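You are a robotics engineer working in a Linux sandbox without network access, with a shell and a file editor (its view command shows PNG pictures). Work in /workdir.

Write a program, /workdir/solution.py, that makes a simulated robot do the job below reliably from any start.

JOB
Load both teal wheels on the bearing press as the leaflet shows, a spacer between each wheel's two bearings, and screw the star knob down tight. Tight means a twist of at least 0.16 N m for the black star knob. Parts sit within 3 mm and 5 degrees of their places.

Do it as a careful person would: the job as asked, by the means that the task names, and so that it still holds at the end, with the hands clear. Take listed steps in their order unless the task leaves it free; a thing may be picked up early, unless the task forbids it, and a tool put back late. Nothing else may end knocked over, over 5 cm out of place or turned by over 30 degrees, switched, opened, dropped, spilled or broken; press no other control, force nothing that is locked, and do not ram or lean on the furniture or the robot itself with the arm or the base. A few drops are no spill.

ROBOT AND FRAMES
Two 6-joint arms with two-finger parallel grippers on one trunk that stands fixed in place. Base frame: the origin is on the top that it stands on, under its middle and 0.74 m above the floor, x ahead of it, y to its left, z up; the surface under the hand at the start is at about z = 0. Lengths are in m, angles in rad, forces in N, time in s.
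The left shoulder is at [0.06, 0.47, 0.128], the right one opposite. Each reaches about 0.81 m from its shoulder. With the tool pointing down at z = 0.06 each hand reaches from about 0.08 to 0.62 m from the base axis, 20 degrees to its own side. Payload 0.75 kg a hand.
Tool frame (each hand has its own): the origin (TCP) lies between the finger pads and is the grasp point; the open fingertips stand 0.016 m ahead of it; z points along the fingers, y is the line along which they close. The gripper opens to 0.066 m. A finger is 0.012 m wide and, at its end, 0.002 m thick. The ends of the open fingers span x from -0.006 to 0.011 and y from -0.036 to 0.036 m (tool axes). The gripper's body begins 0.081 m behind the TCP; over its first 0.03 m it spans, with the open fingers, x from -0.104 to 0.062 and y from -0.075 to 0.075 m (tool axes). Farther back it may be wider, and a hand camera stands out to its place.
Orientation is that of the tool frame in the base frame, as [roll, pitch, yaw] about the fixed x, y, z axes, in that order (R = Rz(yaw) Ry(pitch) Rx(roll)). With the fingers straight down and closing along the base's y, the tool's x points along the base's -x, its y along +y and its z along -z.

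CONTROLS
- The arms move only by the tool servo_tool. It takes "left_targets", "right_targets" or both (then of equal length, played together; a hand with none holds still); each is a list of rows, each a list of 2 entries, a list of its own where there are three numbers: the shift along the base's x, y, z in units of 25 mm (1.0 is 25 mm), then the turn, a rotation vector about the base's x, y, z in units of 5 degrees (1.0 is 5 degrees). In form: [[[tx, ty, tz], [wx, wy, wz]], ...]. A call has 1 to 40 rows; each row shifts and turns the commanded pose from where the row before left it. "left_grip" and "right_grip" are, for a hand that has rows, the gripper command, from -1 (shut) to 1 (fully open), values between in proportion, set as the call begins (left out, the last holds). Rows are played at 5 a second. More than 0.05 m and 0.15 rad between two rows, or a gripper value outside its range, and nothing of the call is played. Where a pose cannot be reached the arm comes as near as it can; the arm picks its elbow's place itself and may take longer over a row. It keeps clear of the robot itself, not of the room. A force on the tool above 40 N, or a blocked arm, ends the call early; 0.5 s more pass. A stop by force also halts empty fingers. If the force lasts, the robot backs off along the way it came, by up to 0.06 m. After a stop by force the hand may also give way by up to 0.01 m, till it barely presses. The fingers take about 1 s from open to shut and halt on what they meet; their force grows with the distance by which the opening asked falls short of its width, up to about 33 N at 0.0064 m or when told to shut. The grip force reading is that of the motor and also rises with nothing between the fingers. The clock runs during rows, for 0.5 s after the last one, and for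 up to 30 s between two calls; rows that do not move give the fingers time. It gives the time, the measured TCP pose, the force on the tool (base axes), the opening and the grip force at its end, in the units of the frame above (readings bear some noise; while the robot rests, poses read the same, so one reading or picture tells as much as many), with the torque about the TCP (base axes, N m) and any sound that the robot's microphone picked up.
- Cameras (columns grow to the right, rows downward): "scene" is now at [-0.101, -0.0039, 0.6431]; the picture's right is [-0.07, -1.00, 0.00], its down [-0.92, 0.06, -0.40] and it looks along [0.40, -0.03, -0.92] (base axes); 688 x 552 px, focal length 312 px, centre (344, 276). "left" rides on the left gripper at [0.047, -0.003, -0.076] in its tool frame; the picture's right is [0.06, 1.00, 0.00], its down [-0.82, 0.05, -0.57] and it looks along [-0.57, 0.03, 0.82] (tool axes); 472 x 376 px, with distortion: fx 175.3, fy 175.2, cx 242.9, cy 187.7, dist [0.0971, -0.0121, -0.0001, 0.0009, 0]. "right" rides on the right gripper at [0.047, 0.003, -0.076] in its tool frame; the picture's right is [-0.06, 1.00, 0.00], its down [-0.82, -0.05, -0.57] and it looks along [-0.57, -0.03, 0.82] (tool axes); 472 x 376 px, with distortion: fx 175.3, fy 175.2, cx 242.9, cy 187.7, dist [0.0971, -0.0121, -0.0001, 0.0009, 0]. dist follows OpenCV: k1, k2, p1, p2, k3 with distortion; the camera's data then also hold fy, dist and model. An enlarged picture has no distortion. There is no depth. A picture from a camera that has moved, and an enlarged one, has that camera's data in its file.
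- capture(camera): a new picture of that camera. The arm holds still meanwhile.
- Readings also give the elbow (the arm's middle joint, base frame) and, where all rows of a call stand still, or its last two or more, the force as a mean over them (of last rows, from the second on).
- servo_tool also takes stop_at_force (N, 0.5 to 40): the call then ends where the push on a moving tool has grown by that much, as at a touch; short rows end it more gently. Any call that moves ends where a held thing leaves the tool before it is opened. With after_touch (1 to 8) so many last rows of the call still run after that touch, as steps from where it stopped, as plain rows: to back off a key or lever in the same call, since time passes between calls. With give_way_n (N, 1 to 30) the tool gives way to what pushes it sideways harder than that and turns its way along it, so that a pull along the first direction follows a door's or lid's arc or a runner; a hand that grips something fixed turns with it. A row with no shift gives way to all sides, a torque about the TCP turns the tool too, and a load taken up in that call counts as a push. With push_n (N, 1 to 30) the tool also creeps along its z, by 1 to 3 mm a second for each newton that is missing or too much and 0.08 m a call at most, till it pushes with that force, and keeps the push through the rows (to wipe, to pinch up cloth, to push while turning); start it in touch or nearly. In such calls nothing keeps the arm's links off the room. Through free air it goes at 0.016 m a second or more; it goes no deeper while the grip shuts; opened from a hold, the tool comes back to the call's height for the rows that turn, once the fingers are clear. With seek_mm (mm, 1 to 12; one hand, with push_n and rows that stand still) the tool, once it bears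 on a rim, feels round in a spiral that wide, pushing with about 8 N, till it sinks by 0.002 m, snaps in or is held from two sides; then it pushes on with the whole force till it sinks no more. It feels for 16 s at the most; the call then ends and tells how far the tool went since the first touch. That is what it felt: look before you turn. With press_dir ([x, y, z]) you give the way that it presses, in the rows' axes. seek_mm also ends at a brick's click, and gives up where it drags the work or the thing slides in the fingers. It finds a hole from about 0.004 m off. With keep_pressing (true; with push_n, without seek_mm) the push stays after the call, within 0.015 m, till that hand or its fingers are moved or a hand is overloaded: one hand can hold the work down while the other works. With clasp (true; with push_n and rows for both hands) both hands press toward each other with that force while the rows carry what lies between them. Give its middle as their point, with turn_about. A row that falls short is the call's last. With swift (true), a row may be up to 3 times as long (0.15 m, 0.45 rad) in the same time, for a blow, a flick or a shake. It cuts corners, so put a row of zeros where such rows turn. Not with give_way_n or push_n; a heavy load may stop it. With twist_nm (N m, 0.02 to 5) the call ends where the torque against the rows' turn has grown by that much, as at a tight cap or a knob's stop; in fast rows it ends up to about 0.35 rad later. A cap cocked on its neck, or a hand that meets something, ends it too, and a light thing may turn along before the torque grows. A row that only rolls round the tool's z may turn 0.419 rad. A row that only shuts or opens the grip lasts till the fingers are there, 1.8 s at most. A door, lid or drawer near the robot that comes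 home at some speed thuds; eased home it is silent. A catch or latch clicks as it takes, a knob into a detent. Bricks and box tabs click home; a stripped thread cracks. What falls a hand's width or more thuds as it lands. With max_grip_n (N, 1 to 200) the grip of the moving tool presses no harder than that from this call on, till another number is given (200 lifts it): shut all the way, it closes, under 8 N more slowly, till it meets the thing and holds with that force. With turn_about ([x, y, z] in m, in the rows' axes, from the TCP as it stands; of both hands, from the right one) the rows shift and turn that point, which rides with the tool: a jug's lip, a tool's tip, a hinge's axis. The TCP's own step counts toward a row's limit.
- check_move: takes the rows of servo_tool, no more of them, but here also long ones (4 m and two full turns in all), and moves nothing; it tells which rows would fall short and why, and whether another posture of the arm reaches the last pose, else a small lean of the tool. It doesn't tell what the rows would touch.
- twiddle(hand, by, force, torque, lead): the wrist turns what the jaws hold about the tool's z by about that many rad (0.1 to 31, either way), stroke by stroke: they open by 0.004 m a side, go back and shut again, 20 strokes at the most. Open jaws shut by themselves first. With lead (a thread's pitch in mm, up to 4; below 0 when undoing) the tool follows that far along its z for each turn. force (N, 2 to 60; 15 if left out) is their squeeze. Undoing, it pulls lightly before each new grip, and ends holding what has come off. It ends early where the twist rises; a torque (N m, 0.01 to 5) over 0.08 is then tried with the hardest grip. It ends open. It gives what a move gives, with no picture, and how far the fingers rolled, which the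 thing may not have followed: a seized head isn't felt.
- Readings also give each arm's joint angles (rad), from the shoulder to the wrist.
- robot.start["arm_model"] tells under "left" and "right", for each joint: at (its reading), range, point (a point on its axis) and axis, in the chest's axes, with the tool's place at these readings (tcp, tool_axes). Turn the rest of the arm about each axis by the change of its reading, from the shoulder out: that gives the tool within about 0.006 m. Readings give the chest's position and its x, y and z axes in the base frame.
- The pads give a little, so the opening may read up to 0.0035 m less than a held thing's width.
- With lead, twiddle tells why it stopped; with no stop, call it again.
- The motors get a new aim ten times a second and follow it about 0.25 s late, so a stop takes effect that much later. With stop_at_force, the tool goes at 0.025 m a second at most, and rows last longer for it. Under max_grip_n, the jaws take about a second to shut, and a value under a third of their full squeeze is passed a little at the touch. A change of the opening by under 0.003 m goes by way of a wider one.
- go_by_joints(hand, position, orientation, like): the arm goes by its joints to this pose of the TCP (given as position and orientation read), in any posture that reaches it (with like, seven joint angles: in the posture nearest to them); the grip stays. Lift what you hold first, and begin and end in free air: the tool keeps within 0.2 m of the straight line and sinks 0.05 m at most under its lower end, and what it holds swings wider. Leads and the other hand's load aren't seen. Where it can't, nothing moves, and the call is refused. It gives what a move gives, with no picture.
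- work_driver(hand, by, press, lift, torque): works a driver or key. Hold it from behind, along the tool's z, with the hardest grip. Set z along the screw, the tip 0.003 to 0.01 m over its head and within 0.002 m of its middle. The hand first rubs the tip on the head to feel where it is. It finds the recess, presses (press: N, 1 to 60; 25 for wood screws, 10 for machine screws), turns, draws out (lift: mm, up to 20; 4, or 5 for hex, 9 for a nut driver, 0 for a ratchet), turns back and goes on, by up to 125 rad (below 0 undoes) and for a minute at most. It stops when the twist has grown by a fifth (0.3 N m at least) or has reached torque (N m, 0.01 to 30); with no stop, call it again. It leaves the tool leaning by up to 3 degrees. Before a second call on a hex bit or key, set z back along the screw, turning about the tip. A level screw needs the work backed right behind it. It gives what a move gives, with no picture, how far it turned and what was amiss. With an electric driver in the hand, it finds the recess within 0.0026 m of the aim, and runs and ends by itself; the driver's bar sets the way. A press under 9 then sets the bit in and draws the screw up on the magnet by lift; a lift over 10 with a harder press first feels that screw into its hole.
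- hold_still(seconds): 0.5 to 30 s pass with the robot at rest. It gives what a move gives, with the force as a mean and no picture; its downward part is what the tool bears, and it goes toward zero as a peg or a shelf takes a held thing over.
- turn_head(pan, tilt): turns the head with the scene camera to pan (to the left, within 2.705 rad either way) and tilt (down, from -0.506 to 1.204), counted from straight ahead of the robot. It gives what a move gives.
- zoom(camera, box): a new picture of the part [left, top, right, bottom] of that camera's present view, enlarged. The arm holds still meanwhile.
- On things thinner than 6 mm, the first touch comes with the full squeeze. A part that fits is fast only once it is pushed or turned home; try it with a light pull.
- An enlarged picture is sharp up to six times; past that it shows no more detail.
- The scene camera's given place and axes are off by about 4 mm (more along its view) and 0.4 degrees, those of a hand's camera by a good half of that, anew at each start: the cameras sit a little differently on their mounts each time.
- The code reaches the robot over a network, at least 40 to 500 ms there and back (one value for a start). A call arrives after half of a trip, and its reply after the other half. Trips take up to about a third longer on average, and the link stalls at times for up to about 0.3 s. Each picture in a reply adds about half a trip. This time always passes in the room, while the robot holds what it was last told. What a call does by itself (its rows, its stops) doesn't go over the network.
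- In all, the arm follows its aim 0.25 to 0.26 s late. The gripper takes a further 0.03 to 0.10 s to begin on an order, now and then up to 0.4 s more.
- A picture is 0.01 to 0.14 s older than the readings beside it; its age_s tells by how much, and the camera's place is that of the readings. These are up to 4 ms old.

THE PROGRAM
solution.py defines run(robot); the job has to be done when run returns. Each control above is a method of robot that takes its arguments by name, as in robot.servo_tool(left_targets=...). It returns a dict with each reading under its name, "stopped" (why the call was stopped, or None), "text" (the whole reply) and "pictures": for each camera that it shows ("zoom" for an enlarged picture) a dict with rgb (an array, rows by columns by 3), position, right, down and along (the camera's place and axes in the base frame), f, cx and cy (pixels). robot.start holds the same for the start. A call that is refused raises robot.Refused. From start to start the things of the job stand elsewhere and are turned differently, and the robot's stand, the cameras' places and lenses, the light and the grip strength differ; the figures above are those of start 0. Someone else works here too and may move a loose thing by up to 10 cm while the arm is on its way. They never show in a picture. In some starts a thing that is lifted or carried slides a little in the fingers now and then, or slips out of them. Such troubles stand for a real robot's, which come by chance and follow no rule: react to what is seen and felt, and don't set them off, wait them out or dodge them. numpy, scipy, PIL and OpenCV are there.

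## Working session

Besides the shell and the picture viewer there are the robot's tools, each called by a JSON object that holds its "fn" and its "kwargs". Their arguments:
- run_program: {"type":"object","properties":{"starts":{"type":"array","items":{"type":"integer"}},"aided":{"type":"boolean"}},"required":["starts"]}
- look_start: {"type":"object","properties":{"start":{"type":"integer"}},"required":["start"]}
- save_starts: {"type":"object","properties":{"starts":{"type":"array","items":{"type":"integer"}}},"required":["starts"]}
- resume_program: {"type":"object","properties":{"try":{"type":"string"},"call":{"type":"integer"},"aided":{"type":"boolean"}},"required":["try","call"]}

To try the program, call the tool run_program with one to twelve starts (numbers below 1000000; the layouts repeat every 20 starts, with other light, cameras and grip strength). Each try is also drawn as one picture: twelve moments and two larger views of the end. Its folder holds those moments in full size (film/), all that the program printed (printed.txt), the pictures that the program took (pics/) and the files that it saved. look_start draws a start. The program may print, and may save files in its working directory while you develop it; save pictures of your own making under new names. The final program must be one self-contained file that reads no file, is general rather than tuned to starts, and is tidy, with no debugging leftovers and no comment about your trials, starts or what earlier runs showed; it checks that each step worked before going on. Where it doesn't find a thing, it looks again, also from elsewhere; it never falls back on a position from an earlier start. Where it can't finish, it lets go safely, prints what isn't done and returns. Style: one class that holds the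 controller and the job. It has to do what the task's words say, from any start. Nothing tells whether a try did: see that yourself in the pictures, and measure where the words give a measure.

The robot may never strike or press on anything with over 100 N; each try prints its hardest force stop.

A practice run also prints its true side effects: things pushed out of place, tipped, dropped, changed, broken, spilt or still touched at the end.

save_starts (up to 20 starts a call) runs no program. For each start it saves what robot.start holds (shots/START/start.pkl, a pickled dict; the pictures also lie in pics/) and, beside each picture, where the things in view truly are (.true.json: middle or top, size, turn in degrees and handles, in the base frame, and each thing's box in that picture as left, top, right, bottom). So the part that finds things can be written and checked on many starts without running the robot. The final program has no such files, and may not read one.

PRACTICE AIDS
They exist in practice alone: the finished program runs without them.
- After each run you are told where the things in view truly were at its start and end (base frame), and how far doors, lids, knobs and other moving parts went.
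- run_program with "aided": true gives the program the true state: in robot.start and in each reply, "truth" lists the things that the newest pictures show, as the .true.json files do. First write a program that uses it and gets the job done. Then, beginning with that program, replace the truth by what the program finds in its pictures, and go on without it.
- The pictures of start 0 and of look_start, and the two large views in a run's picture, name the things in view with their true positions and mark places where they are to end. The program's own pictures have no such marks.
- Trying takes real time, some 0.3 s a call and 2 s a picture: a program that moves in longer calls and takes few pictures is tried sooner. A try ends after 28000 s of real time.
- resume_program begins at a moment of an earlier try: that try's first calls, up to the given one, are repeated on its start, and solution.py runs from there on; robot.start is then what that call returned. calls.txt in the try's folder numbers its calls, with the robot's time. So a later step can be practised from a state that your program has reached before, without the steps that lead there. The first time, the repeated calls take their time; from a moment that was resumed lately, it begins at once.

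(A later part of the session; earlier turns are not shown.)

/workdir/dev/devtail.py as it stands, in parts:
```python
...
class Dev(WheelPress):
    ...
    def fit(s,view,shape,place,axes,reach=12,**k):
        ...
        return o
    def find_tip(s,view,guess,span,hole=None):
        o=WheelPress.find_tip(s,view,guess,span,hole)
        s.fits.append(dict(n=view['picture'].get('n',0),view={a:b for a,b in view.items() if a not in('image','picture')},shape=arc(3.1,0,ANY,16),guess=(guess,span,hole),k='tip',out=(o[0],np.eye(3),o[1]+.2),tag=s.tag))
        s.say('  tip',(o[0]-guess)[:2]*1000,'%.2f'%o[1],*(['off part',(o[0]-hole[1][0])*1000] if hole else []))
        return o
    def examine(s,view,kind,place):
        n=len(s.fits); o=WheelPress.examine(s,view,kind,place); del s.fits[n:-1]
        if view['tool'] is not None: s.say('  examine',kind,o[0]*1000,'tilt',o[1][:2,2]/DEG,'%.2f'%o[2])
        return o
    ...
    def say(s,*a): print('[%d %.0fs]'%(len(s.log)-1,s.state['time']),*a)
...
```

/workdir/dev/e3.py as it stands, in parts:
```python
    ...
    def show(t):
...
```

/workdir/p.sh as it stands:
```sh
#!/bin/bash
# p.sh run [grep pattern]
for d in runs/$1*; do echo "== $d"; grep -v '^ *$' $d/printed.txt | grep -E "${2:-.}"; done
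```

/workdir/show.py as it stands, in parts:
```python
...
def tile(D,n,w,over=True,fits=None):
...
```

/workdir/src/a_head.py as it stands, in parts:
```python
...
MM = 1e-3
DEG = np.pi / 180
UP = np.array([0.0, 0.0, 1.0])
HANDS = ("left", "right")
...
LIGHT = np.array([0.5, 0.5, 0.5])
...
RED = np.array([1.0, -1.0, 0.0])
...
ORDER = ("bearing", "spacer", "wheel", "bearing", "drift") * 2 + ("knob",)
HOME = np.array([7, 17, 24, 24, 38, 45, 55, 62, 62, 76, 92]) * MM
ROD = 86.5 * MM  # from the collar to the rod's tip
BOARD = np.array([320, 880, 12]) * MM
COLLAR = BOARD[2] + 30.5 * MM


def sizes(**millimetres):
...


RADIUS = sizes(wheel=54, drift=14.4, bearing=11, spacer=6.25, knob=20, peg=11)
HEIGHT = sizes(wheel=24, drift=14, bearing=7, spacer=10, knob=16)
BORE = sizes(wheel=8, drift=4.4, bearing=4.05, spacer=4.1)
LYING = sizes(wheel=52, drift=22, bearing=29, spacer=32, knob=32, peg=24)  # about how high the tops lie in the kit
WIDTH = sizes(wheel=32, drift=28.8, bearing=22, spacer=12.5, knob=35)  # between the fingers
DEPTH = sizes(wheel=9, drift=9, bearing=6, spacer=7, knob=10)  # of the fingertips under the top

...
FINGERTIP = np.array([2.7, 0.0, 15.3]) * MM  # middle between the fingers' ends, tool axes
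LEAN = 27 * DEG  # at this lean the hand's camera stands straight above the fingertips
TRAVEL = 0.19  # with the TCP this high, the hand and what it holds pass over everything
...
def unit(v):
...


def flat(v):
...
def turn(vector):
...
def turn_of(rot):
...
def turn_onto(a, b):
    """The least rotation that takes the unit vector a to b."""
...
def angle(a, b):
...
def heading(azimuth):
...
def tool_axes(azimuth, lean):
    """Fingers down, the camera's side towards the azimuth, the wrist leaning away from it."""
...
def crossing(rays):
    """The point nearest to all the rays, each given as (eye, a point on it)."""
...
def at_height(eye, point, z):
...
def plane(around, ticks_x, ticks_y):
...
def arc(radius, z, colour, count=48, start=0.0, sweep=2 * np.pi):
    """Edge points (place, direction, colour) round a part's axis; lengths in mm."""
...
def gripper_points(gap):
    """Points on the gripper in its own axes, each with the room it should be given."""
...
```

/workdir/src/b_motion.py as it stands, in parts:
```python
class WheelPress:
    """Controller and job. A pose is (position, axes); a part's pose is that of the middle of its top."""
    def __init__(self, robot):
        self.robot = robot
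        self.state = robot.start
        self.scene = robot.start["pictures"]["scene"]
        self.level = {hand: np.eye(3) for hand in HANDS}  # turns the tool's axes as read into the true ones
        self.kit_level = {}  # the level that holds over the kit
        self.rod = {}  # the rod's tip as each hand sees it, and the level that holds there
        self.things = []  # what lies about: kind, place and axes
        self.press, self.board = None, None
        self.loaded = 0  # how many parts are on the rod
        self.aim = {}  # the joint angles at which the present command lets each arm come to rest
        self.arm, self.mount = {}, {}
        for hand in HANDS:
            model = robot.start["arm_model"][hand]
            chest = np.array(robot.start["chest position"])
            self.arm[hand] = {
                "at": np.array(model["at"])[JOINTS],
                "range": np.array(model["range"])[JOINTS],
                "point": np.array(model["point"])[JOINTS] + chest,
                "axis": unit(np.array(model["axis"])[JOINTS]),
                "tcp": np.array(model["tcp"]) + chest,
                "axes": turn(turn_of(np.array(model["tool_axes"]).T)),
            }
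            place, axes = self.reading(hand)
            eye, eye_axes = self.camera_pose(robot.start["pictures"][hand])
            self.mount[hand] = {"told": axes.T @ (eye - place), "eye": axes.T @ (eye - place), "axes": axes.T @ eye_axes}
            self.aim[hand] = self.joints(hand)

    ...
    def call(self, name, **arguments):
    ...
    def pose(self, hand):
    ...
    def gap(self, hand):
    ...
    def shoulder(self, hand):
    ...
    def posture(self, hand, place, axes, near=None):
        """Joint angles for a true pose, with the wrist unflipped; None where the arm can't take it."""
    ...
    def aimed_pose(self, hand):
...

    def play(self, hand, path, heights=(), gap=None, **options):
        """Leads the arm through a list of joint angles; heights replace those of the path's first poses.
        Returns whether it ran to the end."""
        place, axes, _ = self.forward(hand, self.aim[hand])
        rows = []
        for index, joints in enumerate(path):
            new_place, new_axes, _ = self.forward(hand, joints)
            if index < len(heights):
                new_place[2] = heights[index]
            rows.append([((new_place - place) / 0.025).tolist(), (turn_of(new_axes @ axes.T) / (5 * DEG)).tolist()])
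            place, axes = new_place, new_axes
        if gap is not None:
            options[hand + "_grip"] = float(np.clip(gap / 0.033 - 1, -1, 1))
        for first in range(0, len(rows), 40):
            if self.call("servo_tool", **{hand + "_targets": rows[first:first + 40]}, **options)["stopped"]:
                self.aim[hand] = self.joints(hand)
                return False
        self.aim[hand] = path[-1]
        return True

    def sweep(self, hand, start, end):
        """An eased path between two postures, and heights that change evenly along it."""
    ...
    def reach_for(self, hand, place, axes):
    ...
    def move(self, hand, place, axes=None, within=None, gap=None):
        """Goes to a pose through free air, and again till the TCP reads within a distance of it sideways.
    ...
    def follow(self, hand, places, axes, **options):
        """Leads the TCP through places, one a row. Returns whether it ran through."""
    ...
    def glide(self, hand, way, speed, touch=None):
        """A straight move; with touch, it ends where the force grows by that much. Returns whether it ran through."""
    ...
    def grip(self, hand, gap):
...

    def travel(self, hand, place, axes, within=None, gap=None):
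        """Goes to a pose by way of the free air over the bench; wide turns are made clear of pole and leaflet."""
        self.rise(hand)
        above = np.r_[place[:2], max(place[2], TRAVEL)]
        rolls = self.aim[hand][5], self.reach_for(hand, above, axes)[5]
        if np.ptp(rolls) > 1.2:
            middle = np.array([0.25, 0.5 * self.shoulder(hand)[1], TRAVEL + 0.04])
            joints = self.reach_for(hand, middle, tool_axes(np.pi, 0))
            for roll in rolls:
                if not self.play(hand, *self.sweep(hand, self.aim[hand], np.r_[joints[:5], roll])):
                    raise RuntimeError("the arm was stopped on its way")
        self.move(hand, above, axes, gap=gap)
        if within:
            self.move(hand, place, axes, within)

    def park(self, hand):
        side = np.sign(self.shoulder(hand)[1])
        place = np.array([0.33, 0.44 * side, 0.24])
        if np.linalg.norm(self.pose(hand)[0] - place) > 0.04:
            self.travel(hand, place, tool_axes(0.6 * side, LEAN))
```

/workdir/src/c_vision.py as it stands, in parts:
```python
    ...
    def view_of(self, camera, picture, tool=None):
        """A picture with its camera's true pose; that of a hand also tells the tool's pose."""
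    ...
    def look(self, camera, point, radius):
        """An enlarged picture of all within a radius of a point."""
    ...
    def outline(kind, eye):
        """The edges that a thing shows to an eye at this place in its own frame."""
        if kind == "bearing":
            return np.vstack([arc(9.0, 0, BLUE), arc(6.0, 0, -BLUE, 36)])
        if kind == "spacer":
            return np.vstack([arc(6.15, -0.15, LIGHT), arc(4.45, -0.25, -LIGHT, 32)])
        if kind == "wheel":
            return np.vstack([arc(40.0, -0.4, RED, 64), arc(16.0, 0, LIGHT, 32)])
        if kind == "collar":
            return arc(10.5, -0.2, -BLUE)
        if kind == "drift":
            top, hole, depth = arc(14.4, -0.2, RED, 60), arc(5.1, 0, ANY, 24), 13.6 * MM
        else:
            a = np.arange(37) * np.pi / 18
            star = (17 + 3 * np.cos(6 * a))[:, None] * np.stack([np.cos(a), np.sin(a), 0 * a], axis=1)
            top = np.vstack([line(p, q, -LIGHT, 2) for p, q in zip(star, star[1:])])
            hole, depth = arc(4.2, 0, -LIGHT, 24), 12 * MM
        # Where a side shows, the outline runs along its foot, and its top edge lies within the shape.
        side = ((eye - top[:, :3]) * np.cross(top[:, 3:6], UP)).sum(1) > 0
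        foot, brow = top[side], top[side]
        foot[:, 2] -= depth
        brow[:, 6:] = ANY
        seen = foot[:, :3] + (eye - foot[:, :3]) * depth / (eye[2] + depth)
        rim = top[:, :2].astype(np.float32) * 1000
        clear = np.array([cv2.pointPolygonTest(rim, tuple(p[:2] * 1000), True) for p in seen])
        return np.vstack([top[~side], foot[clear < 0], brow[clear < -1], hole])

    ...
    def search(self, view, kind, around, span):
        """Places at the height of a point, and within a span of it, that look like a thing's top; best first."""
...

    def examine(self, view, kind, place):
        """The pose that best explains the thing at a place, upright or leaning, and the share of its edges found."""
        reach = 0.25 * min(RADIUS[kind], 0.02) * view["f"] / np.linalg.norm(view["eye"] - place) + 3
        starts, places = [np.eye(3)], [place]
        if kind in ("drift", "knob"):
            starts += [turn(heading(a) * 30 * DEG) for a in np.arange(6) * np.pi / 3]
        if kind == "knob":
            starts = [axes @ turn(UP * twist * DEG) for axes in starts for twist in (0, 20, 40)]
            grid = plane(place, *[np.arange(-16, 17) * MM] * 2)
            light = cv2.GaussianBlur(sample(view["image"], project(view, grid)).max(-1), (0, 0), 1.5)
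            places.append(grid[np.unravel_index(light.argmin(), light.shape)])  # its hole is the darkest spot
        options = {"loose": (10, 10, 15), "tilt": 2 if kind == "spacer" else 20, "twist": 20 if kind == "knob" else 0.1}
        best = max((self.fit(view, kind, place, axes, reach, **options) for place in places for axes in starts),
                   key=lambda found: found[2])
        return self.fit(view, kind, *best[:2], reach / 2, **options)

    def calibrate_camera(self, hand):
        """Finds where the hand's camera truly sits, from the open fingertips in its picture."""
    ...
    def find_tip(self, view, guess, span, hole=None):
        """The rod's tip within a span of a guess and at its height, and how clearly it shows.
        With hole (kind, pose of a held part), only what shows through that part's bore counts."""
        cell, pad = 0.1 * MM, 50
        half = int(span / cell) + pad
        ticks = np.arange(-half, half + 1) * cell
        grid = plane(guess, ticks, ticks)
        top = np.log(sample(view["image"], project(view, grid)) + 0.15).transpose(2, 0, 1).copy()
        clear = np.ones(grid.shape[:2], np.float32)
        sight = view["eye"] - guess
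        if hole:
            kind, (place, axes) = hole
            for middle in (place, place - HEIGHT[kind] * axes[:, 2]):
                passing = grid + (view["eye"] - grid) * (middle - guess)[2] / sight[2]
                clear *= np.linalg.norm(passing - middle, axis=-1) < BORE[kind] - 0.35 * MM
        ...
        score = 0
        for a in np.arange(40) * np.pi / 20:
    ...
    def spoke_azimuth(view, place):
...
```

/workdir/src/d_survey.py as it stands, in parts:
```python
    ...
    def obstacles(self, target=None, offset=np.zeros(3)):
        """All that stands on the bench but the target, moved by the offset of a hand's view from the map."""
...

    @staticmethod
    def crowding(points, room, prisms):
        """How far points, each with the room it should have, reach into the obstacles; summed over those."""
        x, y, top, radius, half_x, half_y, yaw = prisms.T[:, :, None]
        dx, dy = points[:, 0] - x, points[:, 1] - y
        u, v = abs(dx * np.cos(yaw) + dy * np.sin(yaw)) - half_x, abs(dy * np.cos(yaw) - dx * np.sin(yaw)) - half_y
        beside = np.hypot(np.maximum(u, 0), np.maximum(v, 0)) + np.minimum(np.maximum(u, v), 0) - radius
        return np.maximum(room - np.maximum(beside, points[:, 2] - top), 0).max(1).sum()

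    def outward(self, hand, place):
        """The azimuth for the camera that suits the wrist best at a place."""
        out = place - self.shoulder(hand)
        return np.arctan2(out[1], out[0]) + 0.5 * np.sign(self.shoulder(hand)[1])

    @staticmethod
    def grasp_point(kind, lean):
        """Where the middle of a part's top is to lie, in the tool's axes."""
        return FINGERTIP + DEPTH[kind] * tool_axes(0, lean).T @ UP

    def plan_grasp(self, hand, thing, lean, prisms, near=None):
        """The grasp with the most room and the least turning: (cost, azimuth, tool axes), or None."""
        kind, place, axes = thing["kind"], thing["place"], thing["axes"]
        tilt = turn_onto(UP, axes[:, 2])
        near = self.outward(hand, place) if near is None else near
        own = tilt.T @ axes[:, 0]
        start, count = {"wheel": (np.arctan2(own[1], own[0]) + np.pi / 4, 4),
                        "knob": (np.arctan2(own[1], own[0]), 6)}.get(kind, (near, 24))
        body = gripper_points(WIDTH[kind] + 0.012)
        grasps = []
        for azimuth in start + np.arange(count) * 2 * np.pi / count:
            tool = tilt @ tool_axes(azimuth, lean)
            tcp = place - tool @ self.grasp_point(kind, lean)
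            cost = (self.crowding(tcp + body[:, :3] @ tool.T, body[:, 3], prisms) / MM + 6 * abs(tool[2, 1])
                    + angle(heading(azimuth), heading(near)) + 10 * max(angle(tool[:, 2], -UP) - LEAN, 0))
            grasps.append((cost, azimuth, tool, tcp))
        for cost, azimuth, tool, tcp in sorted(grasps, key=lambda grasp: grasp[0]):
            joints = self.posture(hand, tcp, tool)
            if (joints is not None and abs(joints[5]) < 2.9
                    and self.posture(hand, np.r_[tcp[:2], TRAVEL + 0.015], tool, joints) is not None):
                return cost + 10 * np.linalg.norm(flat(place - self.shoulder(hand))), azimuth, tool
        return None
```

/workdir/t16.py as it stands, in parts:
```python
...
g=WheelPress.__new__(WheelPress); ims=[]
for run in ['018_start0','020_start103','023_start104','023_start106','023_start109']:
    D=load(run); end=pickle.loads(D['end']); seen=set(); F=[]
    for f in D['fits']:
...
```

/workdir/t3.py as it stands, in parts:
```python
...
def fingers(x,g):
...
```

View /workdir/m.png

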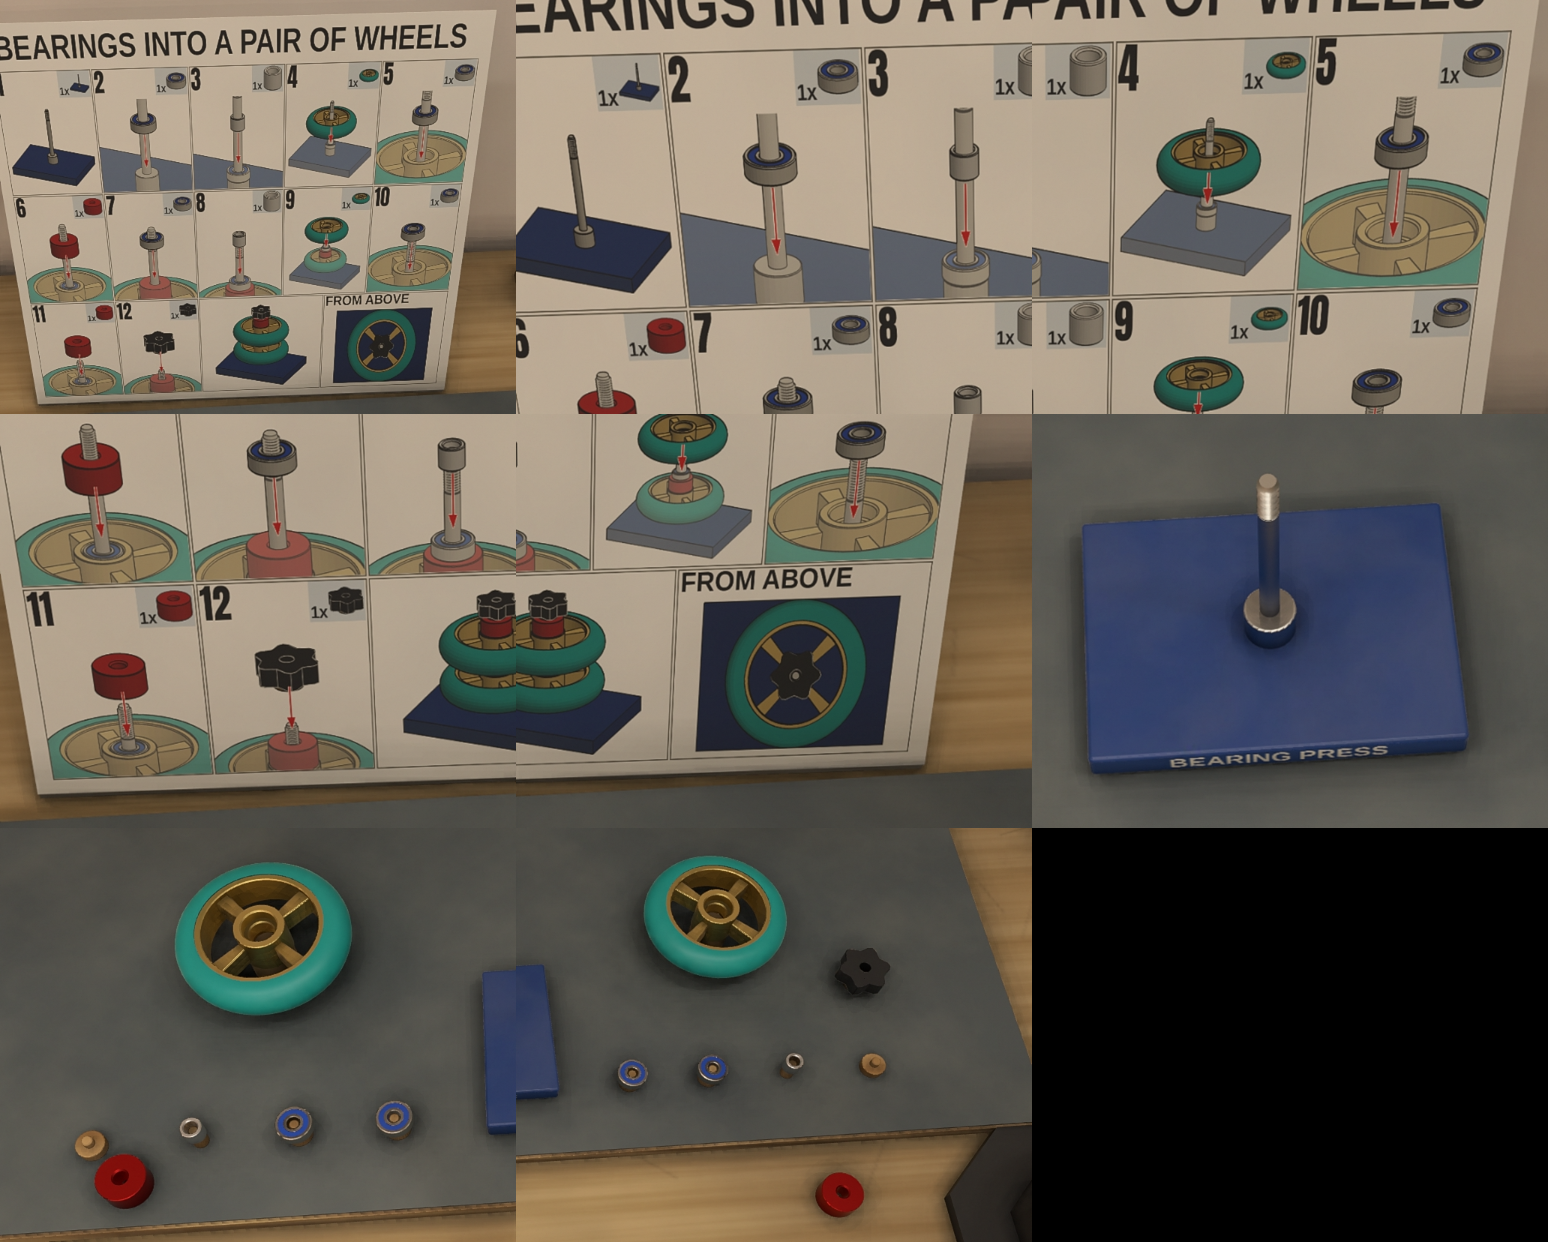

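```bash
cd /workdir && sed -i "s/end=pickle.loads(D\['end'\])/end=pickle.loads(D.get('end') or D['log'][-1][2]['snap'])/; s/'018_start0'/'023_start0'/" t16.py && python3 t16.py
```

```text
023_start0 {'left': np.float64(0.2), 'right': np.float64(3.8)}
   bearing right 2.3;   bearing right 2.4;
  63 right d=164  6.4 (0.80)  6.8 (0.96)  -2.8 (0.88)  1.7 (0.70)
  65 right d=111  4.0 (0.59)  4.1 (0.77)  1.3 (0.56)  -1.8 (0.52)
  68 right d=117  4.2 (0.60)  4.2 (0.75)  1.3 (0.59)  -2.0 (0.55)
  72 right d=97  97.3 (0.62)  97.3 (1.00)  96.4 (0.56)  98.1 (0.40)
  78 right d=95  96.8 (0.45)  94.8 (0.62)  97.5 (0.50)  100.6 (0.48)   bearing left 0.2;   bearing left 0.1;Traceback (most recent call last):
  File "/workdir/t16.py", line 5, in <module>
    D=load(run); end=pickle.loads(D.get('end') or D['log'][-1][2]['snap']); seen=set(); F=[]
                                                  ~~~~~~~~~~~~~~~^^^^^^^^
KeyError: 'snap'
```

```bash
cd /workdir && sed -i "s/,'020_start103'//" t16.py && python3 t16.py
```

```text
023_start0 {'left': np.float64(0.2), 'right': np.float64(3.8)}
   bearing right 2.3;   bearing right 2.4;
  63 right d=164  6.4 (0.80)  6.8 (0.96)  -2.8 (0.88)  1.7 (0.70)
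  65 right d=111  4.0 (0.59)  4.1 (0.77)  1.3 (0.56)  -1.8 (0.52)
  68 right d=117  4.2 (0.60)  4.2 (0.75)  1.3 (0.59)  -2.0 (0.55)
  72 right d=97  97.3 (0.62)  97.3 (1.00)  96.4 (0.56)  98.1 (0.40)
  78 right d=95  96.8 (0.45)  94.8 (0.62)  97.5 (0.50)  100.6 (0.48)   bearing left 0.2;   bearing left 0.1;
023_start104 {'left': np.float64(1.9), 'right': np.float64(2.3)}
   bearing right 2.6;   bearing right 2.3;   bearing right 2.0;
  73 right d=167  5.8 (0.65)  7.0 (0.88)  2.2 (0.81)  -2.1 (0.64)
  77 right d=113  3.6 (0.61)  3.5 (0.75)  1.7 (0.56)  -1.8 (0.55)
  80 right d=120  3.4 (0.62)  0.2 (1.00)  1.4 (0.59)  -2.0 (0.56)
023_start106 {'left': np.float64(-0.8), 'right': np.float64(0.2)}
   bearing right 0.8;   bearing right 0.1;   bearing right 0.2;
  62 right d=168  2.3 (0.62)  3.5 (0.83)  0.3 (0.75)  -4.2 (0.58)
  64 right d=119  -1.2 (0.62)  -1.2 (1.00)  0.9 (0.53)  -2.8 (0.55)
  66 right d=110  2.4 (0.59)  -1.2 (1.00)  -0.1 (0.59)  -0.8 (0.54)
  70 right d=93  92.8 (0.62)  92.8 (1.00)  91.5 (0.59)  94.4 (0.51)
  77 right d=90  90.1 (0.54)  90.3 (0.67)  91.3 (0.53)  94.1 (0.48)   bearing left 0.1;   bearing left 0.0;   bearing left 0.0;
023_start109 {'left': np.float64(0.7), 'right': np.float64(-2.7)}
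   bearing left 3.3;   bearing left 3.9;   bearing left 3.6;
  84 left d=164  9.0 (0.75)  9.1 (0.90)  14.9 (1.00)  5.1 (0.71)
  86 left d=110  8.7 (0.84)  5.3 (0.77)  0.1 (0.56)  6.2 (0.79)
  88 left d=123  6.0 (0.57)  5.9 (0.77)  -15.3 (0.94)  -0.6 (0.49)
  92 left d=111  111.1 (0.40)  110.9 (0.50)  25.1 (0.75)  24.3 (0.44)
```

```bash
cd /workdir && ./p.sh 024 | cut -c1-420 | head -24
```

```text
== runs/024_start0
right -150 15 [ 1.36  0.1   2.31 -0.01  1.2  -0.01] {'stopped': None, 'every row is in reach': ''} every row is in reach
right -120 12 [ 1.54  0.07  2.35 -0.17  1.17 -0.26] {'stopped': None, 'every row is in reach': ''} every row is in reach
right -90 10 [ 1.71  0.    2.44 -0.34  1.09 -0.5 ] {'stopped': None, 'every row is in reach': ''} every row is in reach
right -60 8 [ 1.85 -0.11  2.58 -0.52  0.96 -0.74] {'stopped': None, 'every row is in reach': ''} every row is in reach
right -30 6 [ 1.91 -0.27  2.75 -0.69  0.8  -1.04] {'stopped': None, 'right hand would fall short': "row 6 (row 6: the arm would meet the robot's body; short by 0.008 m and 0.0 rad; no clear posture reaches the last pose from here; it does with the tool turned by [-0.227, -0.07, -0.122] rad about the base axes)"} right hand would fall short: row 6 (row 6: the arm would meet the robot's body; short by 0.008 m and 0.0 r
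right 0 4 [ 1.8  -0.49  2.9  -0.75  0.57 -1.59] {'stopped': None, 'right hand would fall short': "row 4 (row 4: the arm would meet the robot's body; short by 0.031 m and 0.0 rad; no clear posture reaches the last pose from here; it does with the tool turned by [-0.192, 0.175, 0.0] rad about the base axes)"} right hand would fall short: row 4 (row 4: the arm would meet the robot's body; short by 0.031 m and 0.0 rad; n
right 30 None
right 60 25 [ 0.89 -0.47  2.89  0.76  0.6   1.52] {'stopped': None, 'right hand would fall short': "row 25 (row 25: the arm would meet the robot's body; short by 0.021 m and 0.0 rad; no clear posture reaches the last pose from here; it does with the tool turned by [-0.244, -0.087, 0.0] rad about the base axes)"} right hand would fall short: row 25 (row 25: the arm would meet the robot's body; short by 0.021 m and 0.0
right 90 23 [ 0.8  -0.26  2.73  0.67  0.82  1.01] {'stopped': None, 'right hand would fall short': "row 23 (row 23: the arm would meet the robot's body; short by 0.005 m and 0.0 rad; no clear posture reaches the last pose from here; it does with the tool turned by [-0.175, 0.157, 0.122] rad about the base axes)"} right hand would fall short: row 23 (row 23: the arm would meet the robot's body; short by 0.005 m and 0.
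right 120 21 [ 0.88 -0.1   2.57  0.5   0.97  0.72] {'stopped': None, 'every row is in reach': ''} every row is in reach
right 150 19 [1.02 0.01 2.43 0.33 1.1  0.47] {'stopped': None, 'every row is in reach': ''} every row is in reach
right 180 17 [1.19 0.08 2.34 0.16 1.18 0.23] {'stopped': None, 'every row is in reach': ''} every row is in reach
left -150 20 [1.31 0.77 1.17 0.35 1.53 0.79] {'stopped': None, 'every row is in reach': ''} every row is in reach
left -120 22 [1.26 0.62 1.45 0.49 1.23 1.14] {'stopped': None, 'every row is in reach': ''} every row is in reach
left -90 24 [1.26 0.47 1.72 0.59 0.9  1.51] {'stopped': None, 'every row is in reach': ''} every row is in reach
left -60 25 [1.33 0.36 1.91 0.56 0.57 2.03] {'stopped': None, 'every row is in reach': ''} every row is in reach
left -30 None
left 0 4 [ 1.59  0.35  1.92 -0.54  0.54 -2.1 ] {'stopped': None, 'left hand would fall short': "row 4 (row 4: the arm would meet the robot's body; short by 0.034 m and 0.0 rad; no clear posture reaches the last pose from here; it does with the tool turned by [-0.14, 0.192, -0.122] rad about the base axes)"} left hand would fall short: row 4 (row 4: the arm would meet the robot's body; short by 0.034 m and 0.0 rad; no
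left 30 6 [ 1.67  0.46  1.74 -0.6   0.87 -1.54] {'stopped': None, 'left hand would fall short': "row 6 (row 6: the arm would meet the robot's body; short by 0.009 m and 0.0 rad; no clear posture reaches the last pose from here; it does with the tool turned by [-0.209, 0.105, -0.122] rad about the base axes)"} left hand would fall short: row 6 (row 6: the arm would meet the robot's body; short by 0.009 m and 0.0 rad; 
left 60 8 [ 1.68  0.6   1.48 -0.5   1.2  -1.17] {'stopped': None, 'left hand would fall short': "row 5, 6, 7, 8 (row 5: the arm would meet the robot's body; short by 0.006 m and 0.14 rad; no clear posture reaches the last pose from here; it does with the tool turned by [0.297, 0.401, 0.175] rad about the base axes)"} left hand would fall short: row 5, 6, 7, 8 (row 5: the arm would meet the robot's body; short by 0.00
left 90 10 [ 1.64  0.75  1.19 -0.37  1.5  -0.82] {'stopped': None, 'left hand would fall short': "row 10 (row 10: the arm would meet the robot's body; short by 0.019 m and 0.0 rad; no clear posture reaches the last pose from here; it does with the tool turned by [-0.157, 0.209, 0.0] rad about the base axes)"} left hand would fall short: row 10 (row 10: the arm would meet the robot's body; short by 0.019 m and 0.0 rad
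left 120 None
left 150 None
```

```bash
cd /workdir && cp -r src src_old && python3 - <<'E'
import re
def sub(f,a,b,n=1):
    s=open(f).read(); assert s.count(a)>=1,(f,a); open(f,'w').write(s.replace(a,b) if n==0 else s.replace(a,b,n))
A,B,C,D='src/a_head.py','src/b_motion.py','src/c_vision.py','src/d_survey.py'
sub(A,'RADIUS = sizes(wheel=54, drift=14.4,','RADIUS = sizes(wheel=54, drift=14.7,')
sub(A,'drift=28.8,','drift=29.4,')
sub(A,'spacer=7, knob=10)','spacer=8.5, knob=10)')
sub(A,'COLLAR = BOARD[2] + 30.5 * MM\n','COLLAR = BOARD[2] + 30.5 * MM\nFLOORS = np.array([0, 12, 22, 32]) * MM  # what a part may stand on: table, board, a peg, the press\'s foot\n')
sub(B,'''        self.loaded = 0  # how many parts are on the rod
''','''        self.loaded = 0  # how many parts are on the rod
        self.hand, self.hold = None, None  # the hand that took the next part, and that part's pose in its axes
        self.tried = []  # hand, place and azimuth of the grasps tried for the next part
''')
sub(B,'''        self.rod = {}  # the rod's tip as each hand sees it, and the level that holds there''','''        self.rod = {}  # for each hand: the rod's tip as it sees it, the level there, and how far off to aim''')
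sub(B,'''    def play(self, hand, path, heights=(), gap=None, **options):
        """Leads the arm through a list of joint angles; heights replace those of the path's first poses.
        Returns whether it ran to the end."""
''','''    def rows(self, hand, path, heights=()):
        """The rows for a list of joint angles; heights replace those of the path's first poses."""
''')
sub(B,'''            place, axes = new_place, new_axes
        if gap''','''            place, axes = new_place, new_axes
        return rows

    def play(self, hand, path, heights=(), gap=None, **options):
        """Leads the arm along a path; returns whether it ran to the end."""
        rows = self.rows(hand, path, heights)
        if gap''')
s=open(B).read(); i=s.index('    def travel('); j=s.index('    def park(')
s=s[:i]+'''    def detour(self, hand, joints):
        """The postures to pass on the way to another, so that wide turns are made clear of pole and leaflet."""
        rolls = self.aim[hand][5], joints[5]
        if np.ptp(rolls) < 1.2:
            return []
        middle = np.array([0.25, 0.5 * self.shoulder(hand)[1], TRAVEL + 0.04])
        return [np.r_[self.reach_for(hand, middle, tool_axes(np.pi, 0))[:5], roll] for roll in rolls]

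    def travel(self, hand, place, axes, within=None, gap=None):
        """Goes to a pose by way of the free air over the bench."""
        self.rise(hand)
        above = np.r_[place[:2], max(place[2], TRAVEL)]
        for joints in self.detour(hand, self.reach_for(hand, above, axes)):
            if not self.play(hand, *self.sweep(hand, self.aim[hand], joints)):
                raise RuntimeError("the arm was stopped on its way")
        self.move(hand, above, axes, gap=gap)
        if within:
            self.move(hand, place, axes, within)

    def allowed(self, hand, postures):
        """Whether the arm keeps clear of the robot itself as it travels to the first posture and on to the others."""
        stops = [self.aim[hand], *self.detour(hand, postures[0]), *postures]
        path = [joints for a, b in zip(stops, stops[1:]) for joints in np.linspace(a, b, 7)[1:]]
        return "every row is in reach" in self.call("check_move", **{hand + "_targets": self.rows(hand, path)})["text"]

'''+s[j:]
open(B,'w').write(s)
sub(C,'arc(6.15, -0.15, LIGHT), arc(4.45, -0.25, -LIGHT, 32)','arc(6.25, -0.15, LIGHT), arc(4.45, -0.25, -LIGHT, 32)')
sub(C,'arc(14.4, -0.2, RED, 60)','arc(14.7, -0.2, RED, 60)')
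sub(C,'''    def examine(self, view, kind, place):''','''    def examine(self, view, kind, place, axes=np.eye(3)):''')
sub(C,'''        starts, places = [np.eye(3)], [place]
        if kind in ("drift", "knob"):
            starts += [turn(heading(a) * 30 * DEG) for a in np.arange(6) * np.pi / 3]
''','''        starts, places = [axes], [place]
        if kind in ("drift", "knob"):
            starts += [np.eye(3)] + [turn(heading(a) * 30 * DEG) for a in np.arange(6) * np.pi / 3]
''')
s=open(D).read(); i=s.index('    def plan_grasp(')
s=s[:i]+'''    @staticmethod
    def lookout(thing, tool):
        """Where the TCP stands to look at a thing from above and a little aside."""
        axis = thing["axes"][:, 2]
        forward = tool[:, 2] - (tool[:, 2] @ axis) * axis
        return thing["place"] - tool @ FINGERTIP + 0.06 * axis - 0.1 * forward

    def grasps(self, hand, thing, lean, prisms, near=None):
        """Yields (cost, azimuth, tool axes, postures on the way) for the grasps in the arm's reach;
        first those with the most room, the least turning and no failure behind them."""
        kind, place, axes = thing["kind"], thing["place"], thing["axes"]
        tilt = turn_onto(UP, axes[:, 2])
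        near = self.outward(hand, place) if near is None else near
        own = tilt.T @ axes[:, 0]
        start, count = {"wheel": (np.arctan2(own[1], own[0]) + np.pi / 4, 4),
                        "knob": (np.arctan2(own[1], own[0]), 6)}.get(kind, (near, 24))
        closing, wide = gripper_points(WIDTH[kind] + 0.012), gripper_points(0.066)
        failed = [azimuth for who, where, azimuth in self.tried if who == hand and np.linalg.norm(flat(where - place)) < 0.025]
        choices = []
        for azimuth in start + np.arange(count) * 2 * np.pi / count:
            tool = tilt @ tool_axes(azimuth, lean)
            tcp = place - tool @ self.grasp_point(kind, lean)
            points = np.vstack([tcp + closing[:, :3] @ tool.T, self.lookout(thing, tool) + wide[:, :3] @ tool.T])
            cost = (self.crowding(points, np.tile(wide[:, 3], 2), prisms) / MM + 6 * abs(tool[2, 1])
                    + angle(heading(azimuth), heading(near)) + 10 * max(angle(tool[:, 2], -UP) - LEAN, 0)
                    + sum(2 + 3 * (angle(heading(azimuth), heading(other)) < 0.6) for other in failed))
            choices.append((cost + 10 * np.linalg.norm(flat(place - self.shoulder(hand))), azimuth, tool, tcp))
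        for cost, azimuth, tool, tcp in sorted(choices, key=lambda choice: choice[0]):
            postures = [self.posture(hand, spot, tool)
                        for spot in (np.r_[tcp[:2], TRAVEL + 0.015], self.lookout(thing, tool), tcp - 0.008 * UP)]
            if all(joints is not None and abs(joints[5]) < 2.9 and joints[2] < 2.7 for joints in postures):
                yield cost, azimuth, tool, postures

    def plan_grasp(self, hand, thing, lean, prisms, near=None):
        """Azimuth and tool axes of the best grasp that the robot's own body allows."""
        for _, azimuth, tool, postures in self.grasps(hand, thing, lean, prisms, near):
            if self.allowed(hand, postures):
                return azimuth, tool
        raise RuntimeError(f"the {hand} hand has no way to take the {thing['kind']}")
'''
open(D,'w').write(s)
E
cat > src/e_job.py <<'E'

    # ---------------------------------------------------------------- picking

    def choose(self, kind, lean, hands):
        """The hand and the part of a kind that make the best grasp; None if there is none."""
        choices = [(next(self.grasps(hand, thing, lean, self.obstacles(thing)), [np.inf])[0], hand, thing)
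                   for thing in self.things if thing["kind"] == kind for hand in hands]
        cost, *choice = min(choices, key=lambda choice: choice[0], default=[np.inf])
        return choice if cost < np.inf else None

    def reaches_rod(self, hand, lean):
        tip = self.press["place"] + ROD * UP
        beyond = 0.012 * unit(flat(tip - self.shoulder(hand)))
        return self.posture(hand, np.r_[(tip + beyond)[:2], TRAVEL], tool_axes(self.outward(hand, tip), lean)) is not None

    def fetch(self, kind):
        """Gets a part into a hand that reaches the rod with it; if need be, the other hand brings it nearer."""
        lean = 0 if kind == "knob" else LEAN
        able = [hand for hand in HANDS if self.reaches_rod(hand, lean)]
        choice = self.choose(kind, lean, able)
        if not choice:
            helper = self.choose(kind, LEAN, HANDS)
            if not (helper and able):
                raise RuntimeError(f"no {kind} is to be seen in reach")
            self.pick(*helper, LEAN)
            thing = self.set_down(kind, LEAN, able[0], lean)
            choice = able[0], thing
        self.pick(*choice, lean)

    def sight_part(self, hand, thing, tool):
        """Looks at a part from above; returns it as the hand sees it."""
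        kind, guess = thing["kind"], thing["place"]
        self.travel(hand, self.lookout(thing, tool), tool, 4 * MM, gap=0.066)
        view = self.look(hand, guess, 0.03 + RADIUS[kind])
        for place, _ in sorted(self.search(view, kind, guess, 0.03)[:3], key=lambda hit: np.linalg.norm(hit[0] - guess)):
            place, axes, share = self.examine(view, kind, place, thing["axes"])
            if share > 0.5:
                break
        else:
            raise RuntimeError(f"the {kind} isn't where it was")
        if kind == "spacer":
            # It is too small to tell its distance well by its size, so the floor that fits best gives its height.
            tops = FLOORS + HEIGHT[kind] + self.rod[hand]["tip"][2] - COLLAR - ROD
            likely = abs(tops - place[2]) - 4 * MM * (FLOORS == FLOORS[2])
            self.say("  spacer z", place[2] * 1000, tops * 1000)
            place, axes = at_height(view["eye"], place, tops[likely.argmin()]), np.eye(3)
        elif kind in ("bearing", "wheel") and angle(axes[:, 2], UP) < 5 * DEG:
            righting, tcp = turn_onto(axes[:, 2], UP), view["tool"][0]
            self.level[hand] = self.kit_level[hand] = righting @ self.level[hand]
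            place, axes, view = tcp + righting @ (place - tcp), np.eye(3), self.view_of(hand, view["picture"])
        if kind == "wheel":
            axes = turn_onto(UP, axes[:, 2]) @ turn(UP * self.spoke_azimuth(view, place))
        return {"kind": kind, "place": place, "axes": axes}

    def locate(self, view, kind, guess, axes, **options):
        """The pose of a part that is known to be near a guess."""
        starts = [guess]
        if kind == "spacer":
            starts += [place for place, _ in self.search(view, kind, guess, 0.008)[:1]]
        place, axes, share = max((self.fit(view, kind, start, axes, reach=25, **options) for start in starts),
                                 key=lambda found: found[2])
        if share < 0.35:
            raise RuntimeError(f"the {kind} doesn't show where it should be")
        return at_height(view["eye"], place, guess[2]) if kind == "spacer" else place, axes

    def pick(self, hand, thing, lean):
        """Takes a part up and sees how it sits in the fingers."""
        kind = thing["kind"]
        self.say("---", kind, hand, thing["place"] * 1000, "tilt", thing["axes"][:2, 2] / DEG)
        self.tag = "pick%d" % self.loaded  # say
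        self.park(HANDS[hand == "left"])
        self.rise(hand)
        self.level[hand] = self.kit_level[hand]
        self.tried.append((hand, thing["place"], self.outward(hand, thing["place"])))
        azimuth, axes = self.plan_grasp(hand, thing, lean, self.obstacles(thing))
        seen = self.sight_part(hand, thing, axes)
        azimuth, axes = self.plan_grasp(hand, seen, lean, self.obstacles(thing, seen["place"] - thing["place"]), azimuth)
        place, axis, point = seen["place"], seen["axes"][:, 2], self.grasp_point(kind, lean)
        hover = (DEPTH[kind] + 0.015) * axis
        if np.linalg.norm(turn_of(axes @ self.pose(hand)[1].T)) > 0.6:
            self.travel(hand, place - axes @ point + hover, axes)
        self.move(hand, place - axes @ point + hover, axes, 1 * MM, WIDTH[kind] + (0.008 if kind == "wheel" else 0.012))
        for _ in range(3):
            view = self.look(hand, place, 0.8 * RADIUS[kind] + 0.01)
            place = self.locate(view, kind, place, seen["axes"], tilt=1, twist=3)[0]
            way = place - self.pose(hand)[1] @ point - self.pose(hand)[0]
            if np.linalg.norm(np.cross(way, axis)) < 1 * MM + 2 * MM * np.linalg.norm(flat(axis)):
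                break
            self.move(hand, self.pose(hand)[0] + way + hover, axes, 0.7 * MM)
        goal = self.pose(hand)[0] + way
        self.glide(hand, (way @ axis) * axis, 0.02, touch=8)
        if (self.pose(hand)[0] - goal) @ axis > 3.5 * MM:
            self.glide(hand, ((goal - self.aimed_pose(hand)[0]) @ axis - 1 * MM) * axis, 0.01)
        self.say("  down", (self.pose(hand)[0] - goal) * 1000, "az %.0f" % (azimuth / DEG))
        if (self.pose(hand)[0] - goal) @ axis > 3.5 * MM:
            raise RuntimeError(f"the fingers didn't get down beside the {kind}")
        point = point + axes.T @ UP * (goal - self.pose(hand)[0])[2]
        self.grip(hand, 0)
        if not self.holds(hand, kind):
            self.grip(hand, min(self.gap(hand) + 0.012, 0.066))
            raise RuntimeError(f"the fingers didn't close on the {kind}")
        self.hand, self.hold = hand, (point, self.pose(hand)[1].T @ seen["axes"])
        thing["kind"] = "peg"
        if not self.glide(hand, 0.05 * UP, 0.04):
            raise RuntimeError(f"the {kind} didn't come up")
        self.sight_held(kind)
        self.say("held", (self.hold[0] - self.grasp_point(kind, lean)) * 1000, (tool_axes(0, lean) @ self.hold[1])[:2, 2] / DEG, "%.1f" % (self.gap(hand) * 1000))

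    def holds(self, hand, kind):
        return -4 * MM < self.gap(hand) - WIDTH[kind] < 3 * MM

    def sight_held(self, kind):
        """Looks how the part sits in the fingers; returns its place and the picture."""
        tcp, tool = self.pose(self.hand)
        view = self.look(self.hand, tcp + tool @ self.hold[0], 0.75 * RADIUS[kind] + 0.008)
        tcp, tool = view["tool"]
        place, axes = self.locate(view, kind, tcp + tool @ self.hold[0], tool @ self.hold[1],
                                  tilt=0.5 if kind in ("spacer", "bearing") else 4, twist=5)
        self.hold = tool.T @ (place - tcp), tool.T @ axes
        return place, view

    def set_down(self, kind, lean, receiver, next_lean):
        """Stands the held part on a free spot of the board, from which the receiving hand can take it."""
        hand, prisms = self.hand, self.obstacles()
        self.rise(hand)
        self.level[hand] = self.kit_level[hand]
        spots = plane(self.board, np.arange(-0.135, 0.1, 0.025), np.arange(-0.35, 0.36, 0.025)).reshape(-1, 3)
        choices = []
        for spot in spots:
            if not self.crowding(spot[None], RADIUS[kind] + 0.02, prisms[1:-8]):
                thing = {"kind": kind, "place": spot + HEIGHT[kind] * UP, "axes": np.eye(3)}
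                choices.append((np.linalg.norm(spot - self.board + [0.05, -0.3 * self.shoulder(receiver)[1], 0]), thing))
        costs = [(sum(next(self.grasps(who, thing, how, prisms), [np.inf])[0]
                      for who, how in {(hand, lean), (receiver, next_lean)}), thing)
                 for _, thing in sorted(choices, key=lambda choice: choice[0])[:40]]
        thing = min(costs, key=lambda cost: cost[0])[1]
        axes = self.plan_grasp(hand, thing, lean, prisms)[1]
        self.travel(hand, thing["place"] - axes @ self.hold[0] + 0.015 * UP, axes, 3 * MM)
        self.glide(hand, -0.023 * UP, 0.01, touch=8)
        thing["axes"] = self.pose(hand)[1] @ self.hold[1]
        self.grip(hand, WIDTH[kind] + 0.012)
        self.hand = None
        self.things.append(thing)
        self.rise(hand)
        return thing

    # ---------------------------------------------------------------- the rod

    def sight_rod(self, hand):
        """Learns from two sides where the bare rod stands for this hand, and how the hand truly leans there."""
        tip = self.press["place"] + ROD * UP
        azimuth = self.outward(hand, tip)
        axes, sights = tool_axes(azimuth, LEAN), []
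        for side in (-1, 1):
            self.travel(hand, tip + 0.055 * UP + 0.045 * side * heading(azimuth), axes, 3 * MM, gap=0.066)
            if side < 0 and not self.calibrate_camera(hand):
                print(f"The {hand} fingertips didn't show well; going on with the camera's given place.")
            view = self.look(hand, tip - 0.03 * UP, 0.05)
            hits = self.search(view, "collar", tip - ROD * UP, 0.04)
            if not hits:
                raise RuntimeError("the press isn't where it was")
            collar, _, share = self.fit(view, "collar", hits[0][0], np.eye(3), loose=(10, 10, 10), tilt=1)
            seen, clarity = self.find_tip(view, collar + ROD * UP, 0.015)
            if share < 0.5 or clarity < 0.3:
                raise RuntimeError("the rod isn't to be seen")
            tcp = view["tool"][0]
            sights.append((tcp, view["eye"] - tcp, collar - tcp, seen - tcp))
        righting = np.eye(3)
        for _ in range(3):
            collar, tip = (crossing([(sight[0] + righting @ sight[1], sight[0] + righting @ sight[end]) for sight in sights])
                           for end in (2, 3))
            righting = turn_onto(unit(tip - collar), UP) @ righting
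        if abs(np.linalg.norm(tip - collar) - ROD) > 8 * MM:
            raise RuntimeError("the two looks at the rod don't agree")
        self.level[hand] = self.kit_level[hand] = righting @ self.level[hand]
        # Pressing on the tip bends the arm outward, so the aim lies a little inward.
        self.rod[hand] = {"tip": tip, "level": self.level[hand], "aim": -0.7 * MM * unit(flat(tip - self.shoulder(hand)))}
        self.say(hand, "rod", tip * 1000, turn_of(self.level[hand]) / DEG)

    def sight_tip(self, hand):
        """Finds the rod's tip near where this hand last saw it."""
        tip = self.rod[hand]["tip"]
        for span, least in ((0.011, 0.3), (0.025, 0.4)):
            seen, clarity = self.find_tip(self.look(hand, tip, span + 0.009), tip, span)
            if clarity > least:
                return seen
        raise RuntimeError("the rod's tip isn't where it was")

    def centre_over_rod(self, kind, azimuth, lean):
        """Brings the held part's bore just over the rod's tip."""
        hand, rod = self.hand, self.rod[self.hand]
        self.level[hand] = rod["level"]
        axes = tool_axes(azimuth, lean)
        aside = (0.032 if kind == "wheel" else RADIUS[kind] + 0.016) * heading(azimuth)
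        self.travel(hand, rod["tip"] - axes @ self.hold[0] + (HEIGHT[kind] + 0.022) * UP - aside, axes, 2 * MM)
        tip = self.sight_tip(hand)
        over = (HEIGHT[kind] + 0.008) * UP + rod["aim"]
        place = tip + over - axes @ self.hold[0]
        for _ in range(4):
            self.move(hand, place, axes, 0.7 * MM)
            part, view = self.sight_held(kind)
            if kind in BORE:
                tip = self.tip_through_bore(kind, part, view, tip, 2.5 * MM)
            place = tip + over - view["tool"][1] @ self.hold[0]
            if np.linalg.norm(flat(tip + over - part)) < 0.8 * MM:
                break
        rod["tip"] = tip

    def tip_through_bore(self, kind, part, view, guess, span):
        """The rod's tip as it shows through the held part's bore; the guess where it doesn't show."""
        if kind == "wheel":
            view = self.look(self.hand, part, 0.015)
        seen, clarity = self.find_tip(view, guess, span, (kind, part))
        return seen if clarity > 0.3 else guess

    def height(self, aimed=False):
        """How high the held part's top is over the collar, or would be if nothing were in its way."""
        tcp, tool = self.aimed_pose(self.hand) if aimed else self.pose(self.hand)
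        return (tcp + tool @ self.hold[0] - self.rod[self.hand]["tip"])[2] + ROD

    def jiggle(self, hand):
        """Presses down lightly and circles a little, to free a part that has caught on an edge."""
        place, axes = self.aimed_pose(hand)
        circle = [2 * MM * heading(a) for a in np.arange(8) * np.pi / 4]
        self.follow(hand, [place - 5 * MM * UP + aside for aside in [0] + circle + [0]], axes)

    def thread(self, kind):
        """Leads the held part down the rod and lets go of it just over its place."""
        hand, rod = self.hand, self.rod[self.hand]
        touching = ROD + HEIGHT[kind]
        self.tag = "put%d" % self.loaded  # say
        for _ in range(4):
            self.centre_over_rod(kind, self.outward(hand, rod["tip"]), LEAN)
            self.glide(hand, (touching - 0.013 - self.height(aimed=True)) * UP, 0.012)
            self.say("entered %.1f" % ((touching - self.height()) * 1000), "aim", rod["aim"][:2] * 1000)
            if self.height() < touching - 5 * MM:
                break
            part, view = self.sight_held(kind)
            under = part - HEIGHT[kind] * UP
            miss = flat(self.tip_through_bore(kind, part, view, under, 3.5 * MM) - under)
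            rod["aim"] = 0.8 * rod["aim"] + 0.4 * miss
        else:
            raise RuntimeError(f"the {kind} didn't go on the rod")
        into_pocket = kind == "bearing" and ORDER[self.loaded - 1] == "wheel"
        release = HOME[self.loaded] + (0.009 if into_pocket or not self.loaded else 0 if kind == "wheel" else 0.003)
        for attempt in range(3):
            if attempt:
                self.jiggle(hand)
            way = release - self.height(aimed=True)
            if way < -1 * MM:
                self.glide(hand, way * UP, 0.025, touch=10)
            if self.height() < release + 3.5 * MM:
                break
        self.say("release at %.1f" % ((self.height() - HOME[self.loaded]) * 1000), attempt)
        self.grip(hand, WIDTH[kind] + 0.008)

    def height_on_rod(self, kind):
        """How far over its home the last part put on the rod lies; None if it doesn't show there."""
        hand, rod = self.hand, self.rod[self.hand]
        self.level[hand] = rod["level"]
        azimuth = self.outward(hand, rod["tip"])
        self.travel(hand, rod["tip"] + 0.04 * UP - 0.06 * heading(azimuth), tool_axes(azimuth, LEAN), 3 * MM, gap=0.066)
        tip = self.sight_tip(hand)
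        home = tip + (HOME[self.loaded] - ROD) * UP
        view = self.look(hand, (home + tip) / 2, 0.8 * RADIUS[kind] + 0.02)
        fits = [self.fit(view, kind, home + rise * UP, np.eye(3), reach=10, loose=(2, 2, 6), tilt=2)
                for rise in np.arange(0, tip[2] - home[2] + HEIGHT[kind], 0.006)]
        place, _, share = max(fits, key=lambda found: found[2])
        on_axis = crossing([(view["eye"], place), (tip, home)])
        self.say("on rod", kind, (place - home) * 1000, "%.2f" % share, "ray %.1f" % ((on_axis - home)[2] * 1000))
        if share < 0.4 or np.linalg.norm(flat(on_axis - tip)) > 2 * MM:
            return None
        return (on_axis - home)[2] if kind == "spacer" else ((on_axis + place) / 2 - home)[2]

    def tamp(self, kind, proud):
        """Presses the last part down with a fingertip on either side of the rod."""
        hand, tip = self.hand, self.rod[self.hand]["tip"]
        axes = tool_axes(self.outward(hand, tip), LEAN)
        self.move(hand, tip + 0.012 * UP - axes @ FINGERTIP, axes, 0.7 * MM, max(WIDTH[kind] / 2 + BORE[kind] - 1 * MM, 0.011))
        for depth in (proud + 3 * MM, -2 * MM, -2 * MM):
            way = tip[2] + HOME[self.loaded] - ROD + depth - (self.aimed_pose(hand)[0] + axes @ FINGERTIP)[2]
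            if way < -1 * MM:
                self.glide(hand, way * UP, 0.02, touch=12)
            if depth < 0:
                self.jiggle(hand)
        self.rise(hand)

    def seat(self, kind):
        """Checks the last part on the rod and presses it home if it stands proud; returns whether it is on the rod."""
        self.tag = "check%d" % self.loaded  # say
        for tamps_left in (2, 1, 0):
            proud = self.height_on_rod(kind)
            if proud is None or proud < 3 * MM or not tamps_left:
                return proud is not None
            self.tamp(kind, proud)
E
python3 - <<'E'
def sub(f,a,b):
    s=open(f).read(); assert s.count(a)==1,(f,a); open(f,'w').write(s.replace(a,b))
C='/workdir/src/c_vision.py'
sub(C,'With hole (kind, pose of a held part)','With hole (kind and place of a held part)')
sub(C,'''            kind, (place, axes) = hole
            for middle in (place, place - HEIGHT[kind] * axes[:, 2]):''','''            kind, place = hole
            for middle in (place, place - HEIGHT[kind] * UP):''')
T='/workdir/dev/devtail.py'
sub(T,"(o[0]-hole[1][0])*1000","(o[0]-hole[1])*1000")
sub(T,"def examine(s,view,kind,place):\n        n=len(s.fits); o=WheelPress.examine(s,view,kind,place)","def examine(s,view,kind,place,*a):\n        n=len(s.fits); o=WheelPress.examine(s,view,kind,place,*a)")
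E
```

```text
(no output)
```

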